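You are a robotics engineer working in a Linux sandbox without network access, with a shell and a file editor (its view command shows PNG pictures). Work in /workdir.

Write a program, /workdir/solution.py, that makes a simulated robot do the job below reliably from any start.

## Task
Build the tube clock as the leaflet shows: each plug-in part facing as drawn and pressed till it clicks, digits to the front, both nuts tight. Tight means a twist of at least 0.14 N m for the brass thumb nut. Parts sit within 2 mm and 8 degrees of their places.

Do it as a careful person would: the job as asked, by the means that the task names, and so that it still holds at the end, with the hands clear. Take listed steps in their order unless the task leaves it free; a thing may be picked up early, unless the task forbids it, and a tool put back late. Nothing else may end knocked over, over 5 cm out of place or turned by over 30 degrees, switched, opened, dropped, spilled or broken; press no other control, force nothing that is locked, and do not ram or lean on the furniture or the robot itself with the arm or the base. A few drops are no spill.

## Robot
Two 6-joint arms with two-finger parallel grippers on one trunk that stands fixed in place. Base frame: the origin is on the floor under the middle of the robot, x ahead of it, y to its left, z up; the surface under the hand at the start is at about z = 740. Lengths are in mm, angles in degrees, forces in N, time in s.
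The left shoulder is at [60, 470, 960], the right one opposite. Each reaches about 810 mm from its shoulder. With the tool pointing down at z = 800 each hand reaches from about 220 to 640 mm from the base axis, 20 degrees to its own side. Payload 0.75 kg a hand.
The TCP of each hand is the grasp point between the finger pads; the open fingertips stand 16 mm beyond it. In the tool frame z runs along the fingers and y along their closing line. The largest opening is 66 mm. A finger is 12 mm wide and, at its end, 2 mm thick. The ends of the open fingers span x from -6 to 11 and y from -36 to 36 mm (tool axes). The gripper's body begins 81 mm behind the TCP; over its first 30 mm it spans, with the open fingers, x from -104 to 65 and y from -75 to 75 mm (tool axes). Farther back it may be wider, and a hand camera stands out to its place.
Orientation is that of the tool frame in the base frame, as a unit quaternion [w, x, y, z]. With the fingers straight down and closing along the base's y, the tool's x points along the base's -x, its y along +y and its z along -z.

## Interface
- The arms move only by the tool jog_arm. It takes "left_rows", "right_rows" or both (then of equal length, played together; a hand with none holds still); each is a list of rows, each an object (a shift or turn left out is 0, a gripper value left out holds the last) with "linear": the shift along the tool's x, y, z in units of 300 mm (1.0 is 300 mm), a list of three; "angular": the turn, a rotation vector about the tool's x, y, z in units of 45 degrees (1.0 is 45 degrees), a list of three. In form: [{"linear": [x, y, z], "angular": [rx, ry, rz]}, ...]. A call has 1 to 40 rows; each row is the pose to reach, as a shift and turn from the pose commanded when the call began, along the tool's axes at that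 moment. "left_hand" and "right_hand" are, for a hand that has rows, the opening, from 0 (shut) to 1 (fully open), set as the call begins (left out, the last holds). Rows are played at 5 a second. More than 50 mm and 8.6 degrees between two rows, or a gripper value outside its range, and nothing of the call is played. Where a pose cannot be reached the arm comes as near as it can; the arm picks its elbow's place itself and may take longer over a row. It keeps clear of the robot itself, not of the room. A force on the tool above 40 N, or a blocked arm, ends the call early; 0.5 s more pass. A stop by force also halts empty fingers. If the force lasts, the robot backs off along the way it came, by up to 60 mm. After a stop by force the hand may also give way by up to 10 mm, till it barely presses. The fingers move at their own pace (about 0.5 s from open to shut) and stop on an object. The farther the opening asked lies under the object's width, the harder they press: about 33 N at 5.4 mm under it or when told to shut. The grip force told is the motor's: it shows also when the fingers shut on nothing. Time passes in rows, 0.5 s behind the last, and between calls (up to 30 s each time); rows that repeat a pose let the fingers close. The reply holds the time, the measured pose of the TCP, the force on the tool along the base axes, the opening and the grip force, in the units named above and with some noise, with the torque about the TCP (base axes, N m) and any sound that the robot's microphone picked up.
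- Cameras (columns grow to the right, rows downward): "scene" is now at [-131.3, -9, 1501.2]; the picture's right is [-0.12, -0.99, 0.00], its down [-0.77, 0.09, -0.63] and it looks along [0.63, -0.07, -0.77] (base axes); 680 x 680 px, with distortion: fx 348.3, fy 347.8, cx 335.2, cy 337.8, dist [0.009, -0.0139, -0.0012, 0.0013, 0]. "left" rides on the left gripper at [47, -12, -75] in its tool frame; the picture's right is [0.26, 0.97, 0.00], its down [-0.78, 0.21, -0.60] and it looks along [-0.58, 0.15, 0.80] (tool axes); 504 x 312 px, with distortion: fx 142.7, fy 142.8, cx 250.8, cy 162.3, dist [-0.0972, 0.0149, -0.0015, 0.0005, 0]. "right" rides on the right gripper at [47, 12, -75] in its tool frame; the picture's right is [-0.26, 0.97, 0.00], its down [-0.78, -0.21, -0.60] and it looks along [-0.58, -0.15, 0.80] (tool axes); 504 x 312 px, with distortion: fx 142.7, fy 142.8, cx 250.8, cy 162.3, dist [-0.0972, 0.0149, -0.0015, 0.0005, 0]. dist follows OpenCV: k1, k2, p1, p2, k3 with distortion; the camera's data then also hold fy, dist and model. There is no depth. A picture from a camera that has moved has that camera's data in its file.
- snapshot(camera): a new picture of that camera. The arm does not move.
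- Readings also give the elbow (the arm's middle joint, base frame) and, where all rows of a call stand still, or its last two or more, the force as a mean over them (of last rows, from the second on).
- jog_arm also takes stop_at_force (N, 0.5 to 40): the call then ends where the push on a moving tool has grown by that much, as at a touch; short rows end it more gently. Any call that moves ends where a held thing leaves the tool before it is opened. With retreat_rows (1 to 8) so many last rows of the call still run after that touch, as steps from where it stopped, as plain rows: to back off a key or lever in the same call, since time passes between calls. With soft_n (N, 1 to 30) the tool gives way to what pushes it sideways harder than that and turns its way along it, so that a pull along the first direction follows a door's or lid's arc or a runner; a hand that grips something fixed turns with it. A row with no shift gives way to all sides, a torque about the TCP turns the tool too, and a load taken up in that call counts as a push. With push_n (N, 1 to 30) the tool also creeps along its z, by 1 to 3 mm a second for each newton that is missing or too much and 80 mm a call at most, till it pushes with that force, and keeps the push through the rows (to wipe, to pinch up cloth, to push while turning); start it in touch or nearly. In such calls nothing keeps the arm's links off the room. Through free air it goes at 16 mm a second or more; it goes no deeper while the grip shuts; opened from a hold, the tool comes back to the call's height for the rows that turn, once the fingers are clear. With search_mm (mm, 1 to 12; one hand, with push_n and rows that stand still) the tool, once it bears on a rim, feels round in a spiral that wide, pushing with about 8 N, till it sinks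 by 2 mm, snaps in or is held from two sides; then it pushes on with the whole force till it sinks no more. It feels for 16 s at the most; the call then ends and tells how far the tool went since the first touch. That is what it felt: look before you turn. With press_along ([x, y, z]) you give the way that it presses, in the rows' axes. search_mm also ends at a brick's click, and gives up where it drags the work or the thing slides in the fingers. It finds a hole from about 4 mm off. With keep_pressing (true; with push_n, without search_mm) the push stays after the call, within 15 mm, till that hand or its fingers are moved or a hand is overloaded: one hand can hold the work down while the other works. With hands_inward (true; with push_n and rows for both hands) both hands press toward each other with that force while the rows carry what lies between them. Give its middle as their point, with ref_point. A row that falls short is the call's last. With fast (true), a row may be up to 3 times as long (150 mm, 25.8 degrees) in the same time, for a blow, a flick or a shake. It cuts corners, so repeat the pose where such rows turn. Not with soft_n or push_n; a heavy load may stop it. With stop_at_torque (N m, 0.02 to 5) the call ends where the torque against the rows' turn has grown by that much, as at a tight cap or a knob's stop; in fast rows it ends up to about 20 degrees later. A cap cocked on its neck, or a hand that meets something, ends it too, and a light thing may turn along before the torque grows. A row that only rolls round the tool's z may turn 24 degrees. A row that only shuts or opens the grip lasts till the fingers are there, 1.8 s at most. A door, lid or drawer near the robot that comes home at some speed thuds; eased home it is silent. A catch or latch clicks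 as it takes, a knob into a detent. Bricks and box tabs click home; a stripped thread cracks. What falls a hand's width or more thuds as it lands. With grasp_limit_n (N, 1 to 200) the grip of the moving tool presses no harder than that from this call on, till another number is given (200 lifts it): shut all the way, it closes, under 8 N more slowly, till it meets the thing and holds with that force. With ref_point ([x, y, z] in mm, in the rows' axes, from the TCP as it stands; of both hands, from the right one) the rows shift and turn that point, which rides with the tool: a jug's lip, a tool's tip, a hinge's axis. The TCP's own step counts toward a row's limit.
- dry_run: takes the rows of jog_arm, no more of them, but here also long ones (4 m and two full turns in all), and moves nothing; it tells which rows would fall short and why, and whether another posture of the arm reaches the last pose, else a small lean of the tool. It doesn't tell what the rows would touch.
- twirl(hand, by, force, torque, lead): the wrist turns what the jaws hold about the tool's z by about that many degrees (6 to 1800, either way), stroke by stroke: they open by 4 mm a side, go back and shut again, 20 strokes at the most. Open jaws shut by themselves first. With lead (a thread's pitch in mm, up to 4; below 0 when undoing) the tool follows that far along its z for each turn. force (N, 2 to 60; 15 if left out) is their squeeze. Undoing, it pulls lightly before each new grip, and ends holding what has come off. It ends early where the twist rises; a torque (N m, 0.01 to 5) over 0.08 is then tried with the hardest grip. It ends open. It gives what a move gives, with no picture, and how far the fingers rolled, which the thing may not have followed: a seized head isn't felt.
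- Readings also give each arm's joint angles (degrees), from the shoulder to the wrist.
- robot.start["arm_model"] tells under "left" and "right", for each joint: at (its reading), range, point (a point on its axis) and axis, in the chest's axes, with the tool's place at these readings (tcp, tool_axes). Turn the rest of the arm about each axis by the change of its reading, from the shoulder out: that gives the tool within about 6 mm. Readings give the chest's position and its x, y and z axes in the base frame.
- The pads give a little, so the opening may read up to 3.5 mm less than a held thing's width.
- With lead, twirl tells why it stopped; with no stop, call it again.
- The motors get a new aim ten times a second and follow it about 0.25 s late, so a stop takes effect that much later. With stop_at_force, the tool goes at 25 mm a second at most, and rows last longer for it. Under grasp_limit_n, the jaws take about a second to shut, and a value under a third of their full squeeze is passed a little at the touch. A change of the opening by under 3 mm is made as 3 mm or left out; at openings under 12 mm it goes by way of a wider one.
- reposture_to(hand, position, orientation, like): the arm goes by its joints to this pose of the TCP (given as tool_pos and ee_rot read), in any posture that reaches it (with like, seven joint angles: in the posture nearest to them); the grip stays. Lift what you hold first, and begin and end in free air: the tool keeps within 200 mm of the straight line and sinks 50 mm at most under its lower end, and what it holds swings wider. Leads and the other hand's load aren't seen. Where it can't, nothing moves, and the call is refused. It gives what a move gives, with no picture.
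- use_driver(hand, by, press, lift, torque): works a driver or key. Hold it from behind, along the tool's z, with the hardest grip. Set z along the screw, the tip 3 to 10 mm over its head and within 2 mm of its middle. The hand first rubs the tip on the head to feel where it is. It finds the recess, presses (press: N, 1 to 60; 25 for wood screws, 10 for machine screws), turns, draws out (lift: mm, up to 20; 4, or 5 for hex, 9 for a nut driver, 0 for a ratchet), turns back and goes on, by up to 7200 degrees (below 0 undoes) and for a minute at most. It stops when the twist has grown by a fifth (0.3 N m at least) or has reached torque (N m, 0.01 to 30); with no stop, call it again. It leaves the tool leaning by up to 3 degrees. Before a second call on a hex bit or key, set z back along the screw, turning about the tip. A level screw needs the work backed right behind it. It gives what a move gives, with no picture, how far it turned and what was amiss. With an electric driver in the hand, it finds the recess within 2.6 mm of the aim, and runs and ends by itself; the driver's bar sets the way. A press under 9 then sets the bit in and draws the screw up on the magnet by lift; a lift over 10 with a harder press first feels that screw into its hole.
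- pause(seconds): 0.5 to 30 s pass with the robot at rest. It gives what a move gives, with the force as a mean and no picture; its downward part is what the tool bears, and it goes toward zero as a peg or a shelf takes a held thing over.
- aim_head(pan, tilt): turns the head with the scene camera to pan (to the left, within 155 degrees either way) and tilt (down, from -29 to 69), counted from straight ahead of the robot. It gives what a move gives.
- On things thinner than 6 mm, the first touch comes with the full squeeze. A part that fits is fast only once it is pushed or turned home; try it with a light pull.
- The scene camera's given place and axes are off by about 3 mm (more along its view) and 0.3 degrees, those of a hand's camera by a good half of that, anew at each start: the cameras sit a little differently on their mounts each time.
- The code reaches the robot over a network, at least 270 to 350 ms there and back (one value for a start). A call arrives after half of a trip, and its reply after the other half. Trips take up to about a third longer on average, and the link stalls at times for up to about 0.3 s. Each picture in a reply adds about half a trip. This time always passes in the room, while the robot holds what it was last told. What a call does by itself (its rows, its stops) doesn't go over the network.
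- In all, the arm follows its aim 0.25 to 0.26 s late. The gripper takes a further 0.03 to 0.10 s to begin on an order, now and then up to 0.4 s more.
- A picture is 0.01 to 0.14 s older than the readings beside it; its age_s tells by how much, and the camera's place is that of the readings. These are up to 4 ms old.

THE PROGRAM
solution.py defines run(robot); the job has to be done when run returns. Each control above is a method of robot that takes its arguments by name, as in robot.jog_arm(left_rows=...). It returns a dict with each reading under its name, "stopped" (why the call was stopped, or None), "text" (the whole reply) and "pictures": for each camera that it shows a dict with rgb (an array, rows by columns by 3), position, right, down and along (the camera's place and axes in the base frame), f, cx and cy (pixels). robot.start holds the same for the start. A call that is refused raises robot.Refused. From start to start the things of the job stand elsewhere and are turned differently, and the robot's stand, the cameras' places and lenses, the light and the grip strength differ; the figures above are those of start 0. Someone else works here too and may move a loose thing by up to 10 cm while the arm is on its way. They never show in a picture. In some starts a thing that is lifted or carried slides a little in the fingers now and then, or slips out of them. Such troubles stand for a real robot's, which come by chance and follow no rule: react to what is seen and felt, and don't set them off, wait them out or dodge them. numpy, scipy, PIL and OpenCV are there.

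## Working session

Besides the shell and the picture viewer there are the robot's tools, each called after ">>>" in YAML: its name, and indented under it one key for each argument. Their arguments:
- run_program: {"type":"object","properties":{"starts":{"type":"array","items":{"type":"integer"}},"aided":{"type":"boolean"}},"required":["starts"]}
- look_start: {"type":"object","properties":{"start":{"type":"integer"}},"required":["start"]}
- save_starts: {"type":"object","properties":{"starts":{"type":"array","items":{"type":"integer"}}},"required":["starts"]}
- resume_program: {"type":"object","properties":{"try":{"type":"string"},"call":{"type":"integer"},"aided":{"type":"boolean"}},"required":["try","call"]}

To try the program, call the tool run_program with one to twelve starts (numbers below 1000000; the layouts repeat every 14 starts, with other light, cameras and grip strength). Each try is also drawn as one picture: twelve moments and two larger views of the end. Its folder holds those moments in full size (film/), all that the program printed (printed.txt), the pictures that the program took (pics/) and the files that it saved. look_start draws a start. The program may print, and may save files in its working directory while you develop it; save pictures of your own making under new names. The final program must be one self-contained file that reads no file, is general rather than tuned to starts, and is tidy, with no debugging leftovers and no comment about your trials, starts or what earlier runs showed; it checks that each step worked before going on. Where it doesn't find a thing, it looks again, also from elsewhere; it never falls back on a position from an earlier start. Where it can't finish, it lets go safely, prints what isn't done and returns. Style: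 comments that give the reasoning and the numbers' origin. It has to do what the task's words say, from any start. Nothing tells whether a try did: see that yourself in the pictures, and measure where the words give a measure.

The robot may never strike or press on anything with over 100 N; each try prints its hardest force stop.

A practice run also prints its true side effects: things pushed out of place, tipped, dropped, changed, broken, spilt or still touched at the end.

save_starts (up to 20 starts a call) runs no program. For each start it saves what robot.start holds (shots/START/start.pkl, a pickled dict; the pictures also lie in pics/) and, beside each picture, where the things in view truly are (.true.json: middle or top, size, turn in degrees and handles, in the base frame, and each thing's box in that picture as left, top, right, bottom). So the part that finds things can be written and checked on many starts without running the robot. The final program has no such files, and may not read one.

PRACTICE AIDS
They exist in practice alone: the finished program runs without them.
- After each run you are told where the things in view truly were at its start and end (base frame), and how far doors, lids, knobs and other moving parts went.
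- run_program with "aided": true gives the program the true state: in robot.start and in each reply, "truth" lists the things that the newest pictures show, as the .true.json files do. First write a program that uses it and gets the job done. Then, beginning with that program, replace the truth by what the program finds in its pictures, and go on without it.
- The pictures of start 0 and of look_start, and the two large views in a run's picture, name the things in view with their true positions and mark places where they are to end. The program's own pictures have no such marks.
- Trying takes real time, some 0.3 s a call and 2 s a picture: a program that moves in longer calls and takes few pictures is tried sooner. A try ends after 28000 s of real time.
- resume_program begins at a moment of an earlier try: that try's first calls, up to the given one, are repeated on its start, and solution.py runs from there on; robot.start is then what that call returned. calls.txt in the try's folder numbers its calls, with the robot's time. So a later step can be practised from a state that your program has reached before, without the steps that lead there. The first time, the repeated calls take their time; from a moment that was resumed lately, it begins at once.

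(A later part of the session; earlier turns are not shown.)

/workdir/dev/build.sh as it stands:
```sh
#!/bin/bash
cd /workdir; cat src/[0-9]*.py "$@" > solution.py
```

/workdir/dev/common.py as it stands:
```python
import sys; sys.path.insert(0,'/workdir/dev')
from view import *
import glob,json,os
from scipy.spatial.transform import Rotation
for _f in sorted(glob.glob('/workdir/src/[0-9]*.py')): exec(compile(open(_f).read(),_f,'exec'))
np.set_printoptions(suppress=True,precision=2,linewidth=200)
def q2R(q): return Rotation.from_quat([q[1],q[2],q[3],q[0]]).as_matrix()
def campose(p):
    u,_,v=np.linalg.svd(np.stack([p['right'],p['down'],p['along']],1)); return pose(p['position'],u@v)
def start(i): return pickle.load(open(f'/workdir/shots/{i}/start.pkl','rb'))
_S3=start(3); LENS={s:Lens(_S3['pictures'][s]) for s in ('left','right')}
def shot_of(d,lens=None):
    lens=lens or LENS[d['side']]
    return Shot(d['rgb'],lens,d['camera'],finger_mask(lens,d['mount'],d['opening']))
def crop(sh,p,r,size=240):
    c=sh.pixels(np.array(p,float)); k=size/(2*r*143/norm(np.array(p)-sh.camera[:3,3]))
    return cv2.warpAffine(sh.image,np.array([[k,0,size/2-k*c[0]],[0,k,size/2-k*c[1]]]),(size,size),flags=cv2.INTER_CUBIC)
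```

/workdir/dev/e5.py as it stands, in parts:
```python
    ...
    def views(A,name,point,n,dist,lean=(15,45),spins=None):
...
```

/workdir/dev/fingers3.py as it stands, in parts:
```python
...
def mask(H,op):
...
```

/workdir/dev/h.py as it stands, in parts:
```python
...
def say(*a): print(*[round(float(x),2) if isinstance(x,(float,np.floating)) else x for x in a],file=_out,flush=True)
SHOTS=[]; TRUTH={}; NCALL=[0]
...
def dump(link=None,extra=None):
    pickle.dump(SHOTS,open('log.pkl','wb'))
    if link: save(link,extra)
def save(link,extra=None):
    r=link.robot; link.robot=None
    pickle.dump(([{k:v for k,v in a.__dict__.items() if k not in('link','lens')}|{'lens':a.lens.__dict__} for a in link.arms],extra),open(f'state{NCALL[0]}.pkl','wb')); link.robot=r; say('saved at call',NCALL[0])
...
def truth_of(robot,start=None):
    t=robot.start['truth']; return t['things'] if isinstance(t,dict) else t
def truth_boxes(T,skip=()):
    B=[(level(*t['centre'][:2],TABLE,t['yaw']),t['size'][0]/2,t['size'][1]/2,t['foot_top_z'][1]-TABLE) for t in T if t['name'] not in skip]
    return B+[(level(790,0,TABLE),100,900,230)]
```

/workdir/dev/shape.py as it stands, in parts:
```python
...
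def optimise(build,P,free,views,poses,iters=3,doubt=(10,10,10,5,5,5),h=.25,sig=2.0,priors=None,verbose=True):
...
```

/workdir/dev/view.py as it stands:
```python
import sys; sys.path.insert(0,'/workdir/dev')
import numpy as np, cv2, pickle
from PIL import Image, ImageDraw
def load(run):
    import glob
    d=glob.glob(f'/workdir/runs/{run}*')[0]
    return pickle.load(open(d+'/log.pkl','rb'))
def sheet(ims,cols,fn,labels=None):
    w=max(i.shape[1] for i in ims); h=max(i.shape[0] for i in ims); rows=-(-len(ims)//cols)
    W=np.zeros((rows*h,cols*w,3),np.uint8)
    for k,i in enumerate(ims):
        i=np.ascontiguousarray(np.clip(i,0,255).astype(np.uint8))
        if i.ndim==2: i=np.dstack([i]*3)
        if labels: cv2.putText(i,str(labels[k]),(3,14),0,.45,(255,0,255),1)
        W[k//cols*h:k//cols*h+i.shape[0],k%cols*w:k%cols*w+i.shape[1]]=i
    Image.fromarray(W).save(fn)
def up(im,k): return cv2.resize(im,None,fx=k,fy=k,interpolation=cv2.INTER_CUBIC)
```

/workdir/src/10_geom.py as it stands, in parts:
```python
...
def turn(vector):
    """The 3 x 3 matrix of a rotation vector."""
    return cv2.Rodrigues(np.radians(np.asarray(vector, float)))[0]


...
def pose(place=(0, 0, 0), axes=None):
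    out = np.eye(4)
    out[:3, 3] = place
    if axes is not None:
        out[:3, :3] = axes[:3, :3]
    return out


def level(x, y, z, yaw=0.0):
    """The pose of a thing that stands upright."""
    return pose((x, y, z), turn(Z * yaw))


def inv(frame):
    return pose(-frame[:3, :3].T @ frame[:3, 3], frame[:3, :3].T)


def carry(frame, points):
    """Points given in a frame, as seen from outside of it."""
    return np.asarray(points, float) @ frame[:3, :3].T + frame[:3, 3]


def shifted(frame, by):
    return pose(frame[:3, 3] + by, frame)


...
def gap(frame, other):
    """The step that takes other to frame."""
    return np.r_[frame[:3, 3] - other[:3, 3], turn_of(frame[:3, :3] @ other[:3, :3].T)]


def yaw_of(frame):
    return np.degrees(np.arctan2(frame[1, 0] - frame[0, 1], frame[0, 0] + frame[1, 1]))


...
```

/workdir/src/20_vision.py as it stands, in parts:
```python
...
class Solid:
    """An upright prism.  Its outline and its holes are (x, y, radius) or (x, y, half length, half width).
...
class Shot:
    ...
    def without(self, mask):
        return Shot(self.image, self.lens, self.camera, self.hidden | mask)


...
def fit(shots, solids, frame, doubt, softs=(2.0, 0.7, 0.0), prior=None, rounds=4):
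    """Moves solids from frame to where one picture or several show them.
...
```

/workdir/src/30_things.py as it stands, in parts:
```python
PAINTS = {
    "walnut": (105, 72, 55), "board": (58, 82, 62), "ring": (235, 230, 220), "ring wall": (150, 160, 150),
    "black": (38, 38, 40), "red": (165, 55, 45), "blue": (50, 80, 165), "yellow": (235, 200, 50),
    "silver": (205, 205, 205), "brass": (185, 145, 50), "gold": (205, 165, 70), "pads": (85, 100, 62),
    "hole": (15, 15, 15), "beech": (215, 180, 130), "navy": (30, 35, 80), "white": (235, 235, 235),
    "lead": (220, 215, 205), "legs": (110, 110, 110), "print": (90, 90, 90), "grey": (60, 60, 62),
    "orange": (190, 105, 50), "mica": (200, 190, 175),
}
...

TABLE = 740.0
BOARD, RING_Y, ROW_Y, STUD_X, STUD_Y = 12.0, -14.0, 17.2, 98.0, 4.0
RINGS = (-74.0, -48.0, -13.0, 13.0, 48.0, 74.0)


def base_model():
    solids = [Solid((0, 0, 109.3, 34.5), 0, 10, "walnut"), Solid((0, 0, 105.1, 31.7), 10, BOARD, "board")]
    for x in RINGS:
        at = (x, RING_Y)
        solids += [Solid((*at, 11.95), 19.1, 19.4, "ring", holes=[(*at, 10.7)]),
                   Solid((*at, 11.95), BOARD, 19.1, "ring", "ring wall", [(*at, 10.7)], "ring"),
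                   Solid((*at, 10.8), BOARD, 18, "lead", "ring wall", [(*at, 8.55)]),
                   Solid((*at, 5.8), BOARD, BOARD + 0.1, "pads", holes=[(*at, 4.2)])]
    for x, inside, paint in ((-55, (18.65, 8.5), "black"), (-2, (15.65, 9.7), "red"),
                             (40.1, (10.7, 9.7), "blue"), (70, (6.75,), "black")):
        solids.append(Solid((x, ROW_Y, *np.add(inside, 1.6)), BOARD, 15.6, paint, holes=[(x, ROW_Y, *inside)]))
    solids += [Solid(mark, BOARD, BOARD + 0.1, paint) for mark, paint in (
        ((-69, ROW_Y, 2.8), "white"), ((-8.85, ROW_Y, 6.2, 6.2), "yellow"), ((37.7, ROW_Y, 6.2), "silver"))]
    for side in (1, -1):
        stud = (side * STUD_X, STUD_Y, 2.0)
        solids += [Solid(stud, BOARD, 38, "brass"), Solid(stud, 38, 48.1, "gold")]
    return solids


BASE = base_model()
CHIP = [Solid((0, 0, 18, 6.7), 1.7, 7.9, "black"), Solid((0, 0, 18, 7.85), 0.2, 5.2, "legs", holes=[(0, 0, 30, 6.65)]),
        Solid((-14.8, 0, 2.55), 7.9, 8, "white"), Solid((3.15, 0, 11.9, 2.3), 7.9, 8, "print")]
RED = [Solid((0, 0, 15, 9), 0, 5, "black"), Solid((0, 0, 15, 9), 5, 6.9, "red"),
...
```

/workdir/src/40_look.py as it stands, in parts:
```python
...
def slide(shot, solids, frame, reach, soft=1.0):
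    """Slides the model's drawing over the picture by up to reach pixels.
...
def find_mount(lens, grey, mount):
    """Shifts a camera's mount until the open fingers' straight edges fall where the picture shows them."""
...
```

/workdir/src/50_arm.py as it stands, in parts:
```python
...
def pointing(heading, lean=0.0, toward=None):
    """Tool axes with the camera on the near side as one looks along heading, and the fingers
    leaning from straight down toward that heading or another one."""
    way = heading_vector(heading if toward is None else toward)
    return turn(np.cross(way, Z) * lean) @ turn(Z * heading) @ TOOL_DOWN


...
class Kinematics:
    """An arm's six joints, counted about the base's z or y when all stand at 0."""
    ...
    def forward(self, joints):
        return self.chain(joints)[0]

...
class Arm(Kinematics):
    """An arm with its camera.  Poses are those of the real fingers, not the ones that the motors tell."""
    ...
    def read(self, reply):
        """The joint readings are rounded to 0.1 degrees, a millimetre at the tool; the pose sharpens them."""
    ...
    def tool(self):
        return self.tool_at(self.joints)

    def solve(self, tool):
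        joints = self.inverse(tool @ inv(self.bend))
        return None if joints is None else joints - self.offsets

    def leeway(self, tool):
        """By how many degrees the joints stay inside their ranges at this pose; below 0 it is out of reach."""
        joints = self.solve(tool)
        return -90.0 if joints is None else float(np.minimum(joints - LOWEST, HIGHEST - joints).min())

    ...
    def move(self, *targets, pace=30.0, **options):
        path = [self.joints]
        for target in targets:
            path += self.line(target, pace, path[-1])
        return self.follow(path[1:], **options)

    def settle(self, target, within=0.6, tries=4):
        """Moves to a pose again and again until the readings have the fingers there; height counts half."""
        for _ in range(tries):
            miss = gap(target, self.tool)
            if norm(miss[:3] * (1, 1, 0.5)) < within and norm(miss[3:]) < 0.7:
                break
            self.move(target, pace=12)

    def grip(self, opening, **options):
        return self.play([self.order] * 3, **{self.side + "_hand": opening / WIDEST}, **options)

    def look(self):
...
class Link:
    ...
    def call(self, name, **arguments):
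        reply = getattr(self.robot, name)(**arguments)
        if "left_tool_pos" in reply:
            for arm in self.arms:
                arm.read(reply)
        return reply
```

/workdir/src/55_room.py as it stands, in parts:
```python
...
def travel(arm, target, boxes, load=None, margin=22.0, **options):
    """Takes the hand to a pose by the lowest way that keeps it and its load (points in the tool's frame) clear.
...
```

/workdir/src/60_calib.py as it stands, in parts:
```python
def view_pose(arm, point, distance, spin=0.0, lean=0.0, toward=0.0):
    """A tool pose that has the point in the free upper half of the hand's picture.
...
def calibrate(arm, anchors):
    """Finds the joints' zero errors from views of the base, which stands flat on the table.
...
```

View /workdir/v/a.png

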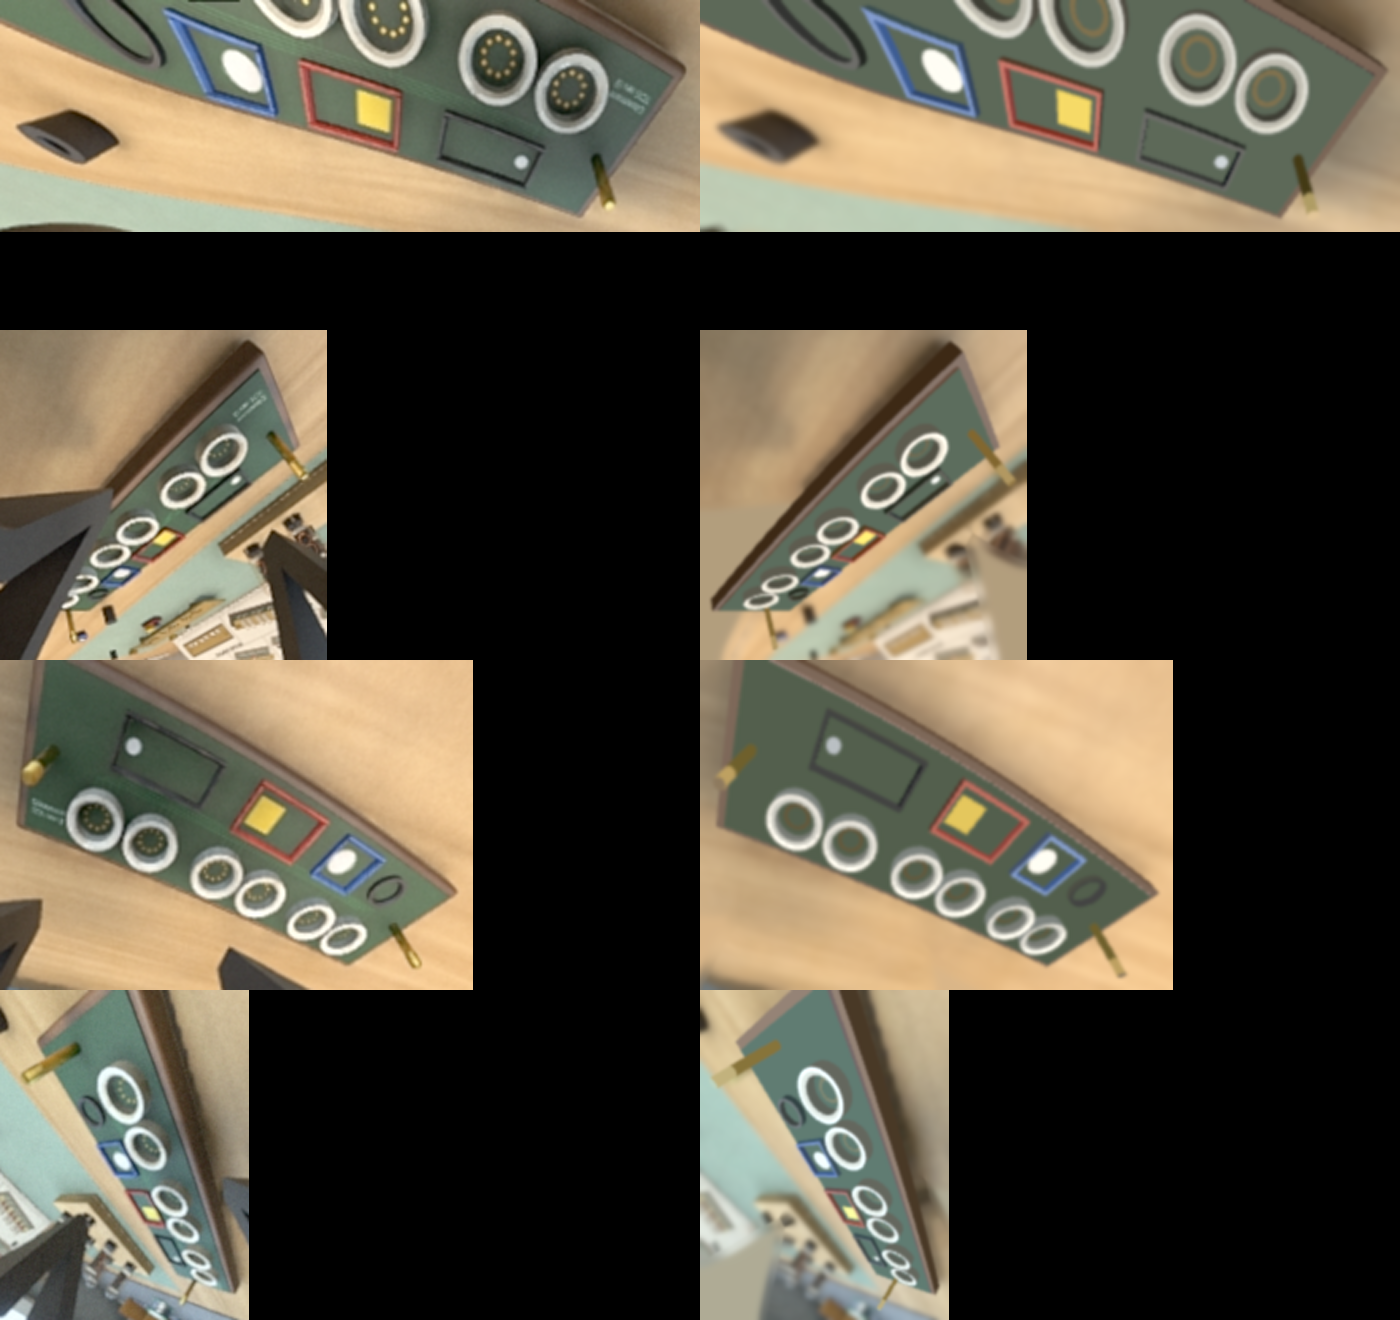

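```bash
cd /workdir/dev; export OMP_NUM_THREADS=1 OPENBLAS_NUM_THREADS=1; cat > basefit4.py <<'EOF'
from common import *
from shape import optimise
P=dict(foot=1.,wood=14.8,pcb=16.8,px=105.1,py=31.7,wl=109.6,ww=34.7,r1=13,r2=48,r3=74,ry=-14,ro=11.95,ro2=10.7,ri=8.55,rh=24.2,rc=22.8,sy=17.2,cx=-55,rx=-2,bx=40.1,zx=70,sh=20.4,cl=18.65,cw=8.5,rl=15.65,rw=9.7,bl=10.7,bw=9.7,zr=6.75,wall=1.6,dot=-69,yx=-8.85,sx=37.7,sty=4,str=2.,thr=43,top=53,mk=.1,bev=1.,bh=1.)
def build(p):
    z=p['pcb']; w=p['wall']; sy=p['sy']
    M=[Solid((0,0,p['wl'],p['ww']),p['foot'],p['wood']-p['bh'],'walnut rim','walnut'),Solid((0,0,p['wl']-p['bev'],p['ww']-p['bev']),5,p['wood'],'walnut','walnut rim'),Solid((0,0,p['px'],p['py']),p['wood'],z,'board')]
    for x in ('r1','r2','r3'):
        for s in (1,-1):
            c=(s*p[x],p['ry'])
            M.append(Solid((*c,p['ro']),p['rh']-.3,p['rh'],'ring','ring',[(*c,p['ro2'])]))
            M.append(Solid((*c,p['ro']),z,p['rh']-.3,'ring','ring wall',[(*c,p['ro2'])],'ring'))
            M.append(Solid((*c,p['ro2']+.1),z,p['rc'],'lead','ring wall',[(*c,p['ri'])]))
            M.append(Solid((*c,5.8),z,z+p['mk'],'pads',holes=[(*c,4.2)]))
    for x,l,ww,c in (('cx','cl','cw','black'),('rx','rl','rw','red'),('bx','bl','bw','blue')):
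        M.append(Solid((p[x],sy,p[l]+w,p[ww]+w),z,p['sh'],c,holes=[(p[x],sy,p[l],p[ww])]))
    M.append(Solid((p['zx'],sy,p['zr']+w),z,p['sh'],'black',holes=[(p['zx'],sy,p['zr'])]))
    M+=[Solid((p['dot'],sy,2.8),z,z+.1,'white'),Solid((p['yx'],sy,6.2,6.2),z,z+.1,'yellow'),Solid((p['sx'],sy,6.2),z,z+.1,'silver')]
    M+=[Solid((s*98,p['sty'],p['str']),z,p['thr'],'brass') for s in (1,-1)]
    M+=[Solid((s*98,p['sty'],p['str']),p['thr'],p['top'],'gold') for s in (1,-1)]
    return M
PAINTS['walnut rim']=(105,72,55)
if __name__=='__main__':
    S=[d for d in load('012') if d['tag']=='base']; B=level(342,34,740,-97); half=int(sys.argv[1]); S=S[half::2]
    cal={'right':([-0.67,-0.32,0.7,1.77,-0.48,-4.81],[-1.91,0.45,-2.02,-0.13,-0.23,-0.04],-470),'left':([-0.95,0.67,-0.55,3.14,0.61,-0.95],[-0.41,0.24,-1.31,-0.18,-0.3,-0.01],470)}
    V=[];Fs=[]
    for d in S:
        off,b,y=cal[d['side']]; d['camera']=Kinematics((60,y,960)).forward(d['joints']+off)@pose(b[:3],turn(b[3:]))@d['mount']; sh=shot_of(d); V.append(sh)
        m=fit(sh,build(P),B,[3,3,3,.4,.4,1],(1.5,.7,0)); Fs.append(m.frame); print(round(m.score,2),gap(m.frame,B),flush=True)
    free=[k for k in P if k not in ('pcb','r1','r2','r3','ry','mk','thr')]
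    P,Fs=optimise(build,P,free,V,Fs,iters=4,doubt=(3,3,3,.1,.1,1),priors=[B]*len(V))
    for F in Fs: print(gap(F,B))
    pickle.dump(P,open(f'baseP{half}.pkl','wb'))
EOF
(timeout 570 python basefit4.py 0 > o1.txt 2>&1 &) ; timeout 570 python basefit4.py 1; sleep 5; cat o1.txt
```

```text
0.89 [ 1.25  0.77 -0.11  0.31  0.14 -0.05]
0.83 [1.07 0.52 0.22 0.13 0.27 0.25]
0.89 [ 1.23  0.77 -0.35  0.19 -0.1   0.05]
0.88 [ 1.38  0.91  0.21 -0.01  0.27  0.16]
0.75 [-0.81  1.94  0.04  0.02 -0.03  0.27]
0.8 [-0.45  0.96 -0.38 -0.26 -0.07 -0.03]
0.82 [-0.51  1.78  0.17 -0.21 -0.25  0.25]
0.83 [-0.84  1.85  0.14 -0.08  0.27  0.13]
0.87 [-0.66  1.72 -0.02 -0.18  0.17  0.14]
score 0.842 step 0.23
score 0.846 step 0.24
score 0.849 step 0.23
score 0.851 step 0.16
{'foot': 1.85, 'wood': 14.5, 'px': 105.06, 'py': 30.87, 'wl': 109.53, 'ww': 34.57, 'ro': 11.94, 'ro2': 10.32, 'ri': 8.52, 'rh': 24.05, 'rc': 22.6, 'sy': 17.07, 'cx': -55.08, 'rx': -1.92, 'bx': 40.02, 'zx': 69.67, 'sh': 20.34, 'cl': 18.61, 'cw': 8.39, 'rl': 15.65, 'rw': 9.62, 'bl': 10.67, 'bw': 9.67, 'zr': 6.65, 'wall': 1.64, 'dot': -69.01, 'yx': -8.9, 'sx': 37.58, 'sty': 4.16, 'str': 1.98, 'top': 52.23, 'bev': 0.99, 'bh': 0.63}
sd>0.1 {}
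[1.4  0.64 0.31 0.21 0.18 0.04]
[1.02 0.48 0.48 0.11 0.28 0.27]
[ 1.31  0.64  0.04  0.18 -0.    0.09]
[ 1.34  0.93  0.47 -0.    0.21  0.17]
[-0.83  1.95  0.23  0.03  0.05  0.3 ]
[-0.6   1.25  0.01 -0.19 -0.09  0.04]
[-0.48  1.79  0.36 -0.22 -0.16  0.26]
[-0.95  1.88  0.43 -0.08  0.23  0.15]
[-0.65  1.68  0.06 -0.2   0.14  0.18]
0.85 [ 1.05  0.47 -0.18  0.02 -0.17  0.16]
0.86 [1.24 0.79 0.36 0.21 0.34 0.15]
0.89 [ 1.46  0.69 -0.11 -0.14  0.18  0.07]
0.82 [ 1.54  0.28  0.04  0.06 -0.01  0.15]
0.8 [-0.91  2.19 -0.35  0.15 -0.43  0.11]
0.87 [-0.68  1.59 -0.   -0.08  0.49 -0.09]
0.81 [-0.93  1.67 -0.19 -0.22 -0.06  0.2 ]
0.86 [-0.62  1.78  0.11  0.24  0.02  0.22]
0.82 [-0.6   2.08  0.01 -0.13  0.02  0.26]
score 0.843 step 0.33
score 0.849 step 0.32
score 0.854 step 0.25
score 0.857 step 0.34
{'foot': 1.96, 'wood': 14.43, 'px': 104.96, 'py': 30.77, 'wl': 109.52, 'ww': 34.51, 'ro': 11.96, 'ro2': 10.07, 'ri': 8.52, 'rh': 24.02, 'rc': 22.52, 'sy': 17.05, 'cx': -55.1, 'rx': -2.08, 'bx': 40.05, 'zx': 70.0, 'sh': 20.21, 'cl': 18.62, 'cw': 8.5, 'rl': 15.75, 'rw': 9.68, 'bl': 10.74, 'bw': 9.64, 'zr': 6.88, 'wall': 1.57, 'dot': -68.9, 'yx': -8.85, 'sx': 37.6, 'sty': 4.09, 'str': 1.77, 'top': 52.0, 'bev': 0.8, 'bh': 0.55}
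sd>0.1 {}
[ 1.04  0.19  0.17 -0.04 -0.11  0.15]
[1.23 0.73 0.67 0.18 0.27 0.14]
[ 1.41  0.75  0.21 -0.1   0.09  0.1 ]
[1.53 0.3  0.26 0.07 0.01 0.19]
[-0.86  1.94  0.09  0.09 -0.33  0.1 ]
[-0.84  1.7   0.33 -0.09  0.42 -0.04]
[-0.87  1.9   0.13 -0.19 -0.01  0.2 ]
[-0.6   1.73  0.4   0.18 -0.06  0.2 ]
[-0.53  2.06  0.24 -0.15  0.05  0.29]
```

```bash
cd /workdir; python - <<'EOF'
s=open('src/30_things.py').read()
a=s.index('TABLE = 740.0'); b=s.index('BASE = base_model()')
s=s[:a]+'''TABLE = 740.0
BOARD, SOCKET_RIM, RING_TOP, STUD_TOP = 16.7, 20.2, 24.0, 52.2
RING_Y, ROW_Y, STUD_X, STUD_Y = -14.0, 17.05, 98.0, 4.0
RINGS = (-74.0, -48.0, -13.0, 13.0, 48.0, 74.0)


def base_model():
    solids = [Solid((0, 0, 109.5, 34.55), 1.9, 13.8, "walnut rim", "walnut"),
              Solid((0, 0, 108.6, 33.65), 13.8, 14.4, "walnut", "walnut rim"), Solid((0, 0, 105, 30.8), 14.4, BOARD, "board")]
    for x in RINGS:
        at = (x, RING_Y)
        solids += [Solid((*at, 11.95), RING_TOP - 0.3, RING_TOP, "ring", holes=[(*at, 10.1)]),
                   Solid((*at, 11.95), BOARD, RING_TOP - 0.3, "ring", "ring wall", [(*at, 10.1)], "ring"),
                   Solid((*at, 10.2), BOARD, 22.5, "lead", "ring wall", [(*at, 8.5)]),
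                   Solid((*at, 5.8), BOARD, BOARD + 0.1, "pads", holes=[(*at, 4.2)])]
    for x, inside, paint in ((-55, (18.65, 8.45), "black"), (-2, (15.7, 9.65), "red"),
                             (40, (10.7, 9.65), "blue"), (70, (6.75,), "black")):
        solids.append(Solid((x, ROW_Y, *np.add(inside, 1.6)), BOARD, SOCKET_RIM, paint, holes=[(x, ROW_Y, *inside)]))
    solids += [Solid(mark, BOARD, BOARD + 0.1, paint) for mark, paint in (
        ((-69, ROW_Y, 2.8), "white"), ((-8.9, ROW_Y, 6.2, 6.2), "yellow"), ((37.6, ROW_Y, 6.2), "silver"))]
    for side in (1, -1):
        stud = (side * STUD_X, STUD_Y, 2.1)
        solids += [Solid(stud, BOARD, 43, "brass"), Solid(stud, 43, STUD_TOP, "gold")]
    return solids


'''+s[b:]
s=s.replace('"orange":','"walnut rim": (105, 72, 55), "orange":')
open('src/30_things.py','w').write(s)
EOF
cat >> dev/h.py <<'EOF'
PARK={'left':pose((300,430,960),pointing(0)),'right':pose((300,-430,960),pointing(0))}
def tip_pose(point,axes,back=3.): return pose(np.asarray(point,float)+Z*back*-axes[2,2]-axes@np.array([4.2,0,16-back]),axes)
def st(A,*a): say(*a,A.side,'tool',A.tool[:3,3],'F',A.force,'T',A.torque,'open',A.opening,'call',NCALL[0])
def see(A,solids,F,doubt=(6,6,2,.4,.4,5),reach=10,tag=None,softs=(2,1,0),mask=None):
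    sh=A.look(tag)
    if mask is not None: sh=sh.without(mask(sh))
    G=F
    if reach: s,G=slide(sh,solids,F,reach,1.); G=pose(G[:3,3],F)
    m=fit(sh,solids,G,doubt,softs,prior=F); say('  see',tag,sh.n if hasattr(sh,'n') else len(SHOTS)-1,'score',m.score,'shown',m.shown,'moved',gap(m.frame,F)); return m
def cal(link,T):
    L,R=link.arms; b=[t for t in T if t['name']=='clock base'][0]
    anchors={0:(np.r_[b['centre'][:2],b['yaw']],np.array([.5,.5,.5]))}
    L.move(PARK['left']); R.move(PARK['right'])
    for A in (L,R):
        for i,(dist,spin,lean,toward,dx) in enumerate([(230,0,0,0,0),(190,60,0,0,0),(180,100,25,100,0),(170,0,30,0,0),(180,-100,25,-100,0),(170,-40,25,70,0),(170,40,25,-70,0)]):
            B=level(*anchors[0][0][:2],TABLE,anchors[0][0][2])
            P=view_pose(A,carry(B,(dx,0,15)),dist,spin,lean,toward)
            if P is None: continue
            A.move(P); sh=A.look('cal')
            s,F=slide(sh,BASE,B,30,1.5); m=fit(sh,BASE,F,[10,10,10,5,5,5],(3,1.5,.7,0),rounds=5)
            if m.score>.6: A.views.append((A.joints.copy(),inv(sh.camera)@m.frame,m.sure,0))
            if i in (1,6):
                A.mount=find_mount(A.lens,A.brightest,A.told_mount); pl,res=calibrate(A,anchors); say(A.side,A.mount[:3,3],pl,A.offsets,gap(A.bend,np.eye(4)),res.std(0))
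        if A is L: A.move(PARK[A.side])
    return level(*pl[0][:2],TABLE,pl[0][2])
EOF
cat > dev/e6.py <<'EOF'
def run(robot):
    link=Link(robot); L=Arm(link,'left'); R=Arm(link,'right'); T=truth_of(robot)
    B=cal(link,T); save(link,(T,B))
    boxes=truth_boxes(T)
    G=tip_pose((0,RING_Y,BOARD+1.2),pointing(180))
    say(R.leeway(B@G),R.solve(B@G))
    R.grip(36); travel(R,shifted(B@G,Z*30),boxes); R.settle(shifted(B@G,Z*30),1); B=see(R,BASE,B,(3,3,3,.5,.5,2),0,'base').frame
    B=level(*B[:3,3],yaw_of(B))
    R.settle(shifted(B@G,Z*8)); R.move(B@G,pace=5); st(R,'down',gap(R.tool,B@G)); R.look('down')
    R.grip(0); st(R,'shut'); m=see(R,BASE,B,(3,3,3,1,1,2),0,'shut'); save(link,(T,B))
    P=R.tool
    for h in (5,10,20,35):
        R.move(shifted(P,Z*h),pace=5); st(R,'lift',h,gap(R.tool,P)); m=see(R,BASE,R.tool@inv(P)@B,(3,3,3,3,3,2),0,'lift'); say(gap(m.frame,B))
    link.call('pause',seconds=2); st(R,'pause')
    W=level(305,-45,TABLE,-90); H=inv(m.frame)@R.tool
    R.move(shifted(W@H,Z*30),pace=12); st(R,'over'); m=see(R,BASE,R.tool@inv(H),(3,3,3,3,3,2),0,'over'); H=inv(m.frame)@R.tool
    R.move(shifted(W@H,Z*5),pace=5); st(R,'low'); R.move(shifted(W@H,-Z*2),pace=3); st(R,'set'); R.grip(36); st(R,'open'); R.move(shifted(R.tool,Z*60)); m=see(R,BASE,W,(5,5,3,1,1,3),0,'end')
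    dump(link,(T,m.frame))
EOF
dev/build.sh /workdir/dev/h.py /workdir/dev/e6.py
```

```text
(no output)
```

>>> run_program:
  starts: [3]
  aided: true

```text
start 3: the program ran to its end; ended at 133 s after 57 calls; force stops 0; side effects: none; picture: runs/013_start3/film.png
truly, at the start (base frame, mm): clock base middle [342.0, 34.0, 764.0], turned -97.0 degrees; gold cover plate middle [581.0, -183.0, 753.0], turned -87.0 degrees; black sleeve middle [531.0, -321.0, 749.0], turned -61.0 degrees; black sleeve middle [402.0, -107.0, 749.0], turned -158.0 degrees; controller chip middle [601.0, -464.0, 744.0], turned -64.0 degrees; red power module middle [513.0, -164.0, 748.0], turned 82.0 degrees; blue timer module middle [401.0, -186.0, 746.0], turned -144.0 degrees; brass thumb nut middle [591.0, -337.0, 746.0], turned -116.0 degrees; brass thumb nut middle [668.0, -280.0, 746.0], turned -100.0 degrees; digit tube middle [472.0, 145.0, 778.0], turned -83.0 degrees; digit tube middle [471.0, 99.0, 778.0], turned -105.0 degrees; digit tube middle [470.0, 53.0, 778.0], turned -66.0 degrees; digit tube middle [524.0, 144.0, 778.0], turned -96.0 degrees; digit tube middle [523.0, 98.0, 778.0], turned -79.0 degrees; digit tube middle [522.0, 52.0, 778.0], turned -119.0 degrees; tube rack middle [497.0, 99.0, 748.0], turned -91.0 degrees
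truly, at the end (base frame, mm): clock base middle [306.0, -47.0, 764.0], turned -90.0 degrees; gold cover plate middle [581.0, -183.0, 753.0], turned -87.0 degrees; black sleeve middle [531.0, -321.0, 749.0], turned -61.0 degrees; black sleeve middle [402.0, -107.0, 749.0], turned -158.0 degrees; controller chip middle [601.0, -464.0, 744.0], turned -64.0 degrees; red power module middle [513.0, -164.0, 748.0], turned 82.0 degrees; blue timer module middle [401.0, -186.0, 746.0], turned -144.0 degrees; round buzzer middle [660.0, -221.0, 746.0], turned 159.0 degrees; brass thumb nut middle [668.0, -280.0, 746.0], turned -100.0 degrees; digit tube middle [472.0, 145.0, 778.0], turned -83.0 degrees; digit tube middle [471.0, 99.0, 778.0], turned -105.0 degrees; digit tube middle [470.0, 53.0, 778.0], turned -66.0 degrees; digit tube middle [524.0, 144.0, 778.0], turned -96.0 degrees; digit tube middle [523.0, 98.0, 778.0], turned -79.0 degrees; digit tube middle [522.0, 52.0, 778.0], turned -119.0 degrees; tube rack middle [497.0, 99.0, 748.0], turned -91.0 degrees
```

```bash
cd /workdir; cat runs/013*/out.txt
```

```text
left [ 47.5  -12.82 -75.97] {0: array([342.  ,  34.03, -97.05])} [-1.29  0.29 -0.16  3.66  0.06 -1.17] [-0.96 -0.05 -0.06 -0.07 -0.09 -0.01] [0.11 0.29 0.26 0.16 0.13 0.11]
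left [ 47.54 -12.8  -76.09] {0: array([341.62,  34.7 , -97.  ])} [-1.    0.66 -0.69  3.13  0.54 -0.79] [-0.51  0.16 -0.3  -0.17 -0.2  -0.  ] [0.42 0.64 0.98 0.2  0.8  0.22]
right [ 48.39  12.46 -77.29] {0: array([342.07,  34.17, -97.21])} [-0.28 -0.37  0.33  1.35 -0.06 -4.15] [-0.69  0.67  0.08 -0.03 -0.16 -0.02] [0.44 0.2  0.7  0.39 0.52 0.38]
right [ 48.49  12.44 -77.69] {0: array([342.45,  35.03, -96.84])} [-0.59 -0.38  0.78  1.81 -0.54 -4.78] [-1.87  0.58 -1.54 -0.08 -0.13 -0.02] [0.6  0.4  0.75 0.24 0.78 0.6 ]
saved at call 31
7.83 [ 62.72  60.17  46.37  -1.93  73.7  -16.19]
  see base 14 score 0.84 shown 0.96 moved [ 0.04  0.01  0.04  0.11  0.04 -0.08]
down [ 0.17  1.08  4.05  0.41 -0.18 -0.04] right tool [329.27  41.97 777.99] F [-1.7 -3.   3.7] T [ 0.02 -0.14 -0.02] open 35.9 call 38
shut right tool [328.98  42.07 777.97] F [-3.7 -5.9  3. ] T [ 0.1  -0.11 -0.01] open 17.0 call 40
  see shut 16 score 0.74 shown 0.85 moved [ 1.39  0.46  0.16  0.17 -0.16 -0.42]
saved at call 41
lift 5 [-1.3   0.26  0.14 -0.19  0.18  0.11] right tool [329.06  41.31 778.06] F [ 2.1  3.6 -1. ] T [ 0.03 -0.01 -0.01] open 17.0 call 42
  see lift 17 score 0.74 shown 0.85 moved [ 2.86 -0.38  0.06  0.37 -0.31 -0.35]
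[ 1.45 -0.22  0.18  0.18 -0.13 -0.24]
lift 10 [-2.38 -2.13  0.1  -0.73  0.56  0.19] right tool [327.97  38.92 778.02] F [ 2.9  6.9 -2.1] T [ 0.02  0.   -0.02] open 17.1 call 44
  see lift 18 score 0.74 shown 0.84 moved [ 3.24 -0.11  0.12  0.87 -0.72 -0.31]
[ 0.51 -2.68  0.19  0.15 -0.16 -0.12]
lift 20 [-1.25 -1.48 15.18 -0.33  0.23  0.02] right tool [329.1   39.56 793.09] F [ 2.8  5.3 -3.6] T [-0.13  0.04  0.  ] open 17.1 call 46
  see lift 19 score 0.74 shown 0.84 moved [ 3.29 -0.27  0.17  0.92 -0.66 -0.31]
[ 1.88 -1.97 15.33  0.59 -0.43 -0.3 ]
lift 35 [-0.02 -0.87 32.15 -0.26  0.17  0.03] right tool [330.34  40.18 810.07] F [ 3.4  6.1 -3.6] T [-0.11  0.1   0.  ] open 17.1 call 48
  see lift 20 score 0.75 shown 0.84 moved [ 3.26  0.01  0.14  0.91 -0.59 -0.3 ]
[ 3.13 -1.02 32.28  0.65 -0.42 -0.27]
pause right tool [330.33  39.98 810.05] F [ 3.5  4.8 -2.6] T [-0.07  0.04  0.03] open 17.1 call 50
over right tool [290.25 -40.57 809.45] F [ 1.4  3.3 -2.2] T [-0.1   0.1  -0.04] open 17.1 call 51
  see over 21 score 0.75 shown 0.84 moved [-0.16 -0.67 -0.38 -0.02  0.05 -0.06]
low right tool [289.33 -41.4  779.52] F [-0.5  0.7 -4.1] T [0.07 0.02 0.03] open 17.1 call 53
set right tool [290.13 -41.29 777.87] F [-1.1 -0.9 -0.3] T [-0.1  -0.01 -0.01] open 17.1 call 54
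open right tool [290.42 -39.74 777.97] F [ 1.1  2.9 -0.5] T [-0.09  0.03 -0.02] open 36.0 call 55
  see end 22 score 0.87 shown 0.98 moved [ 1.37 -1.23 -0.37  0.1  -0.06  0.  ]
saved at call 57
```

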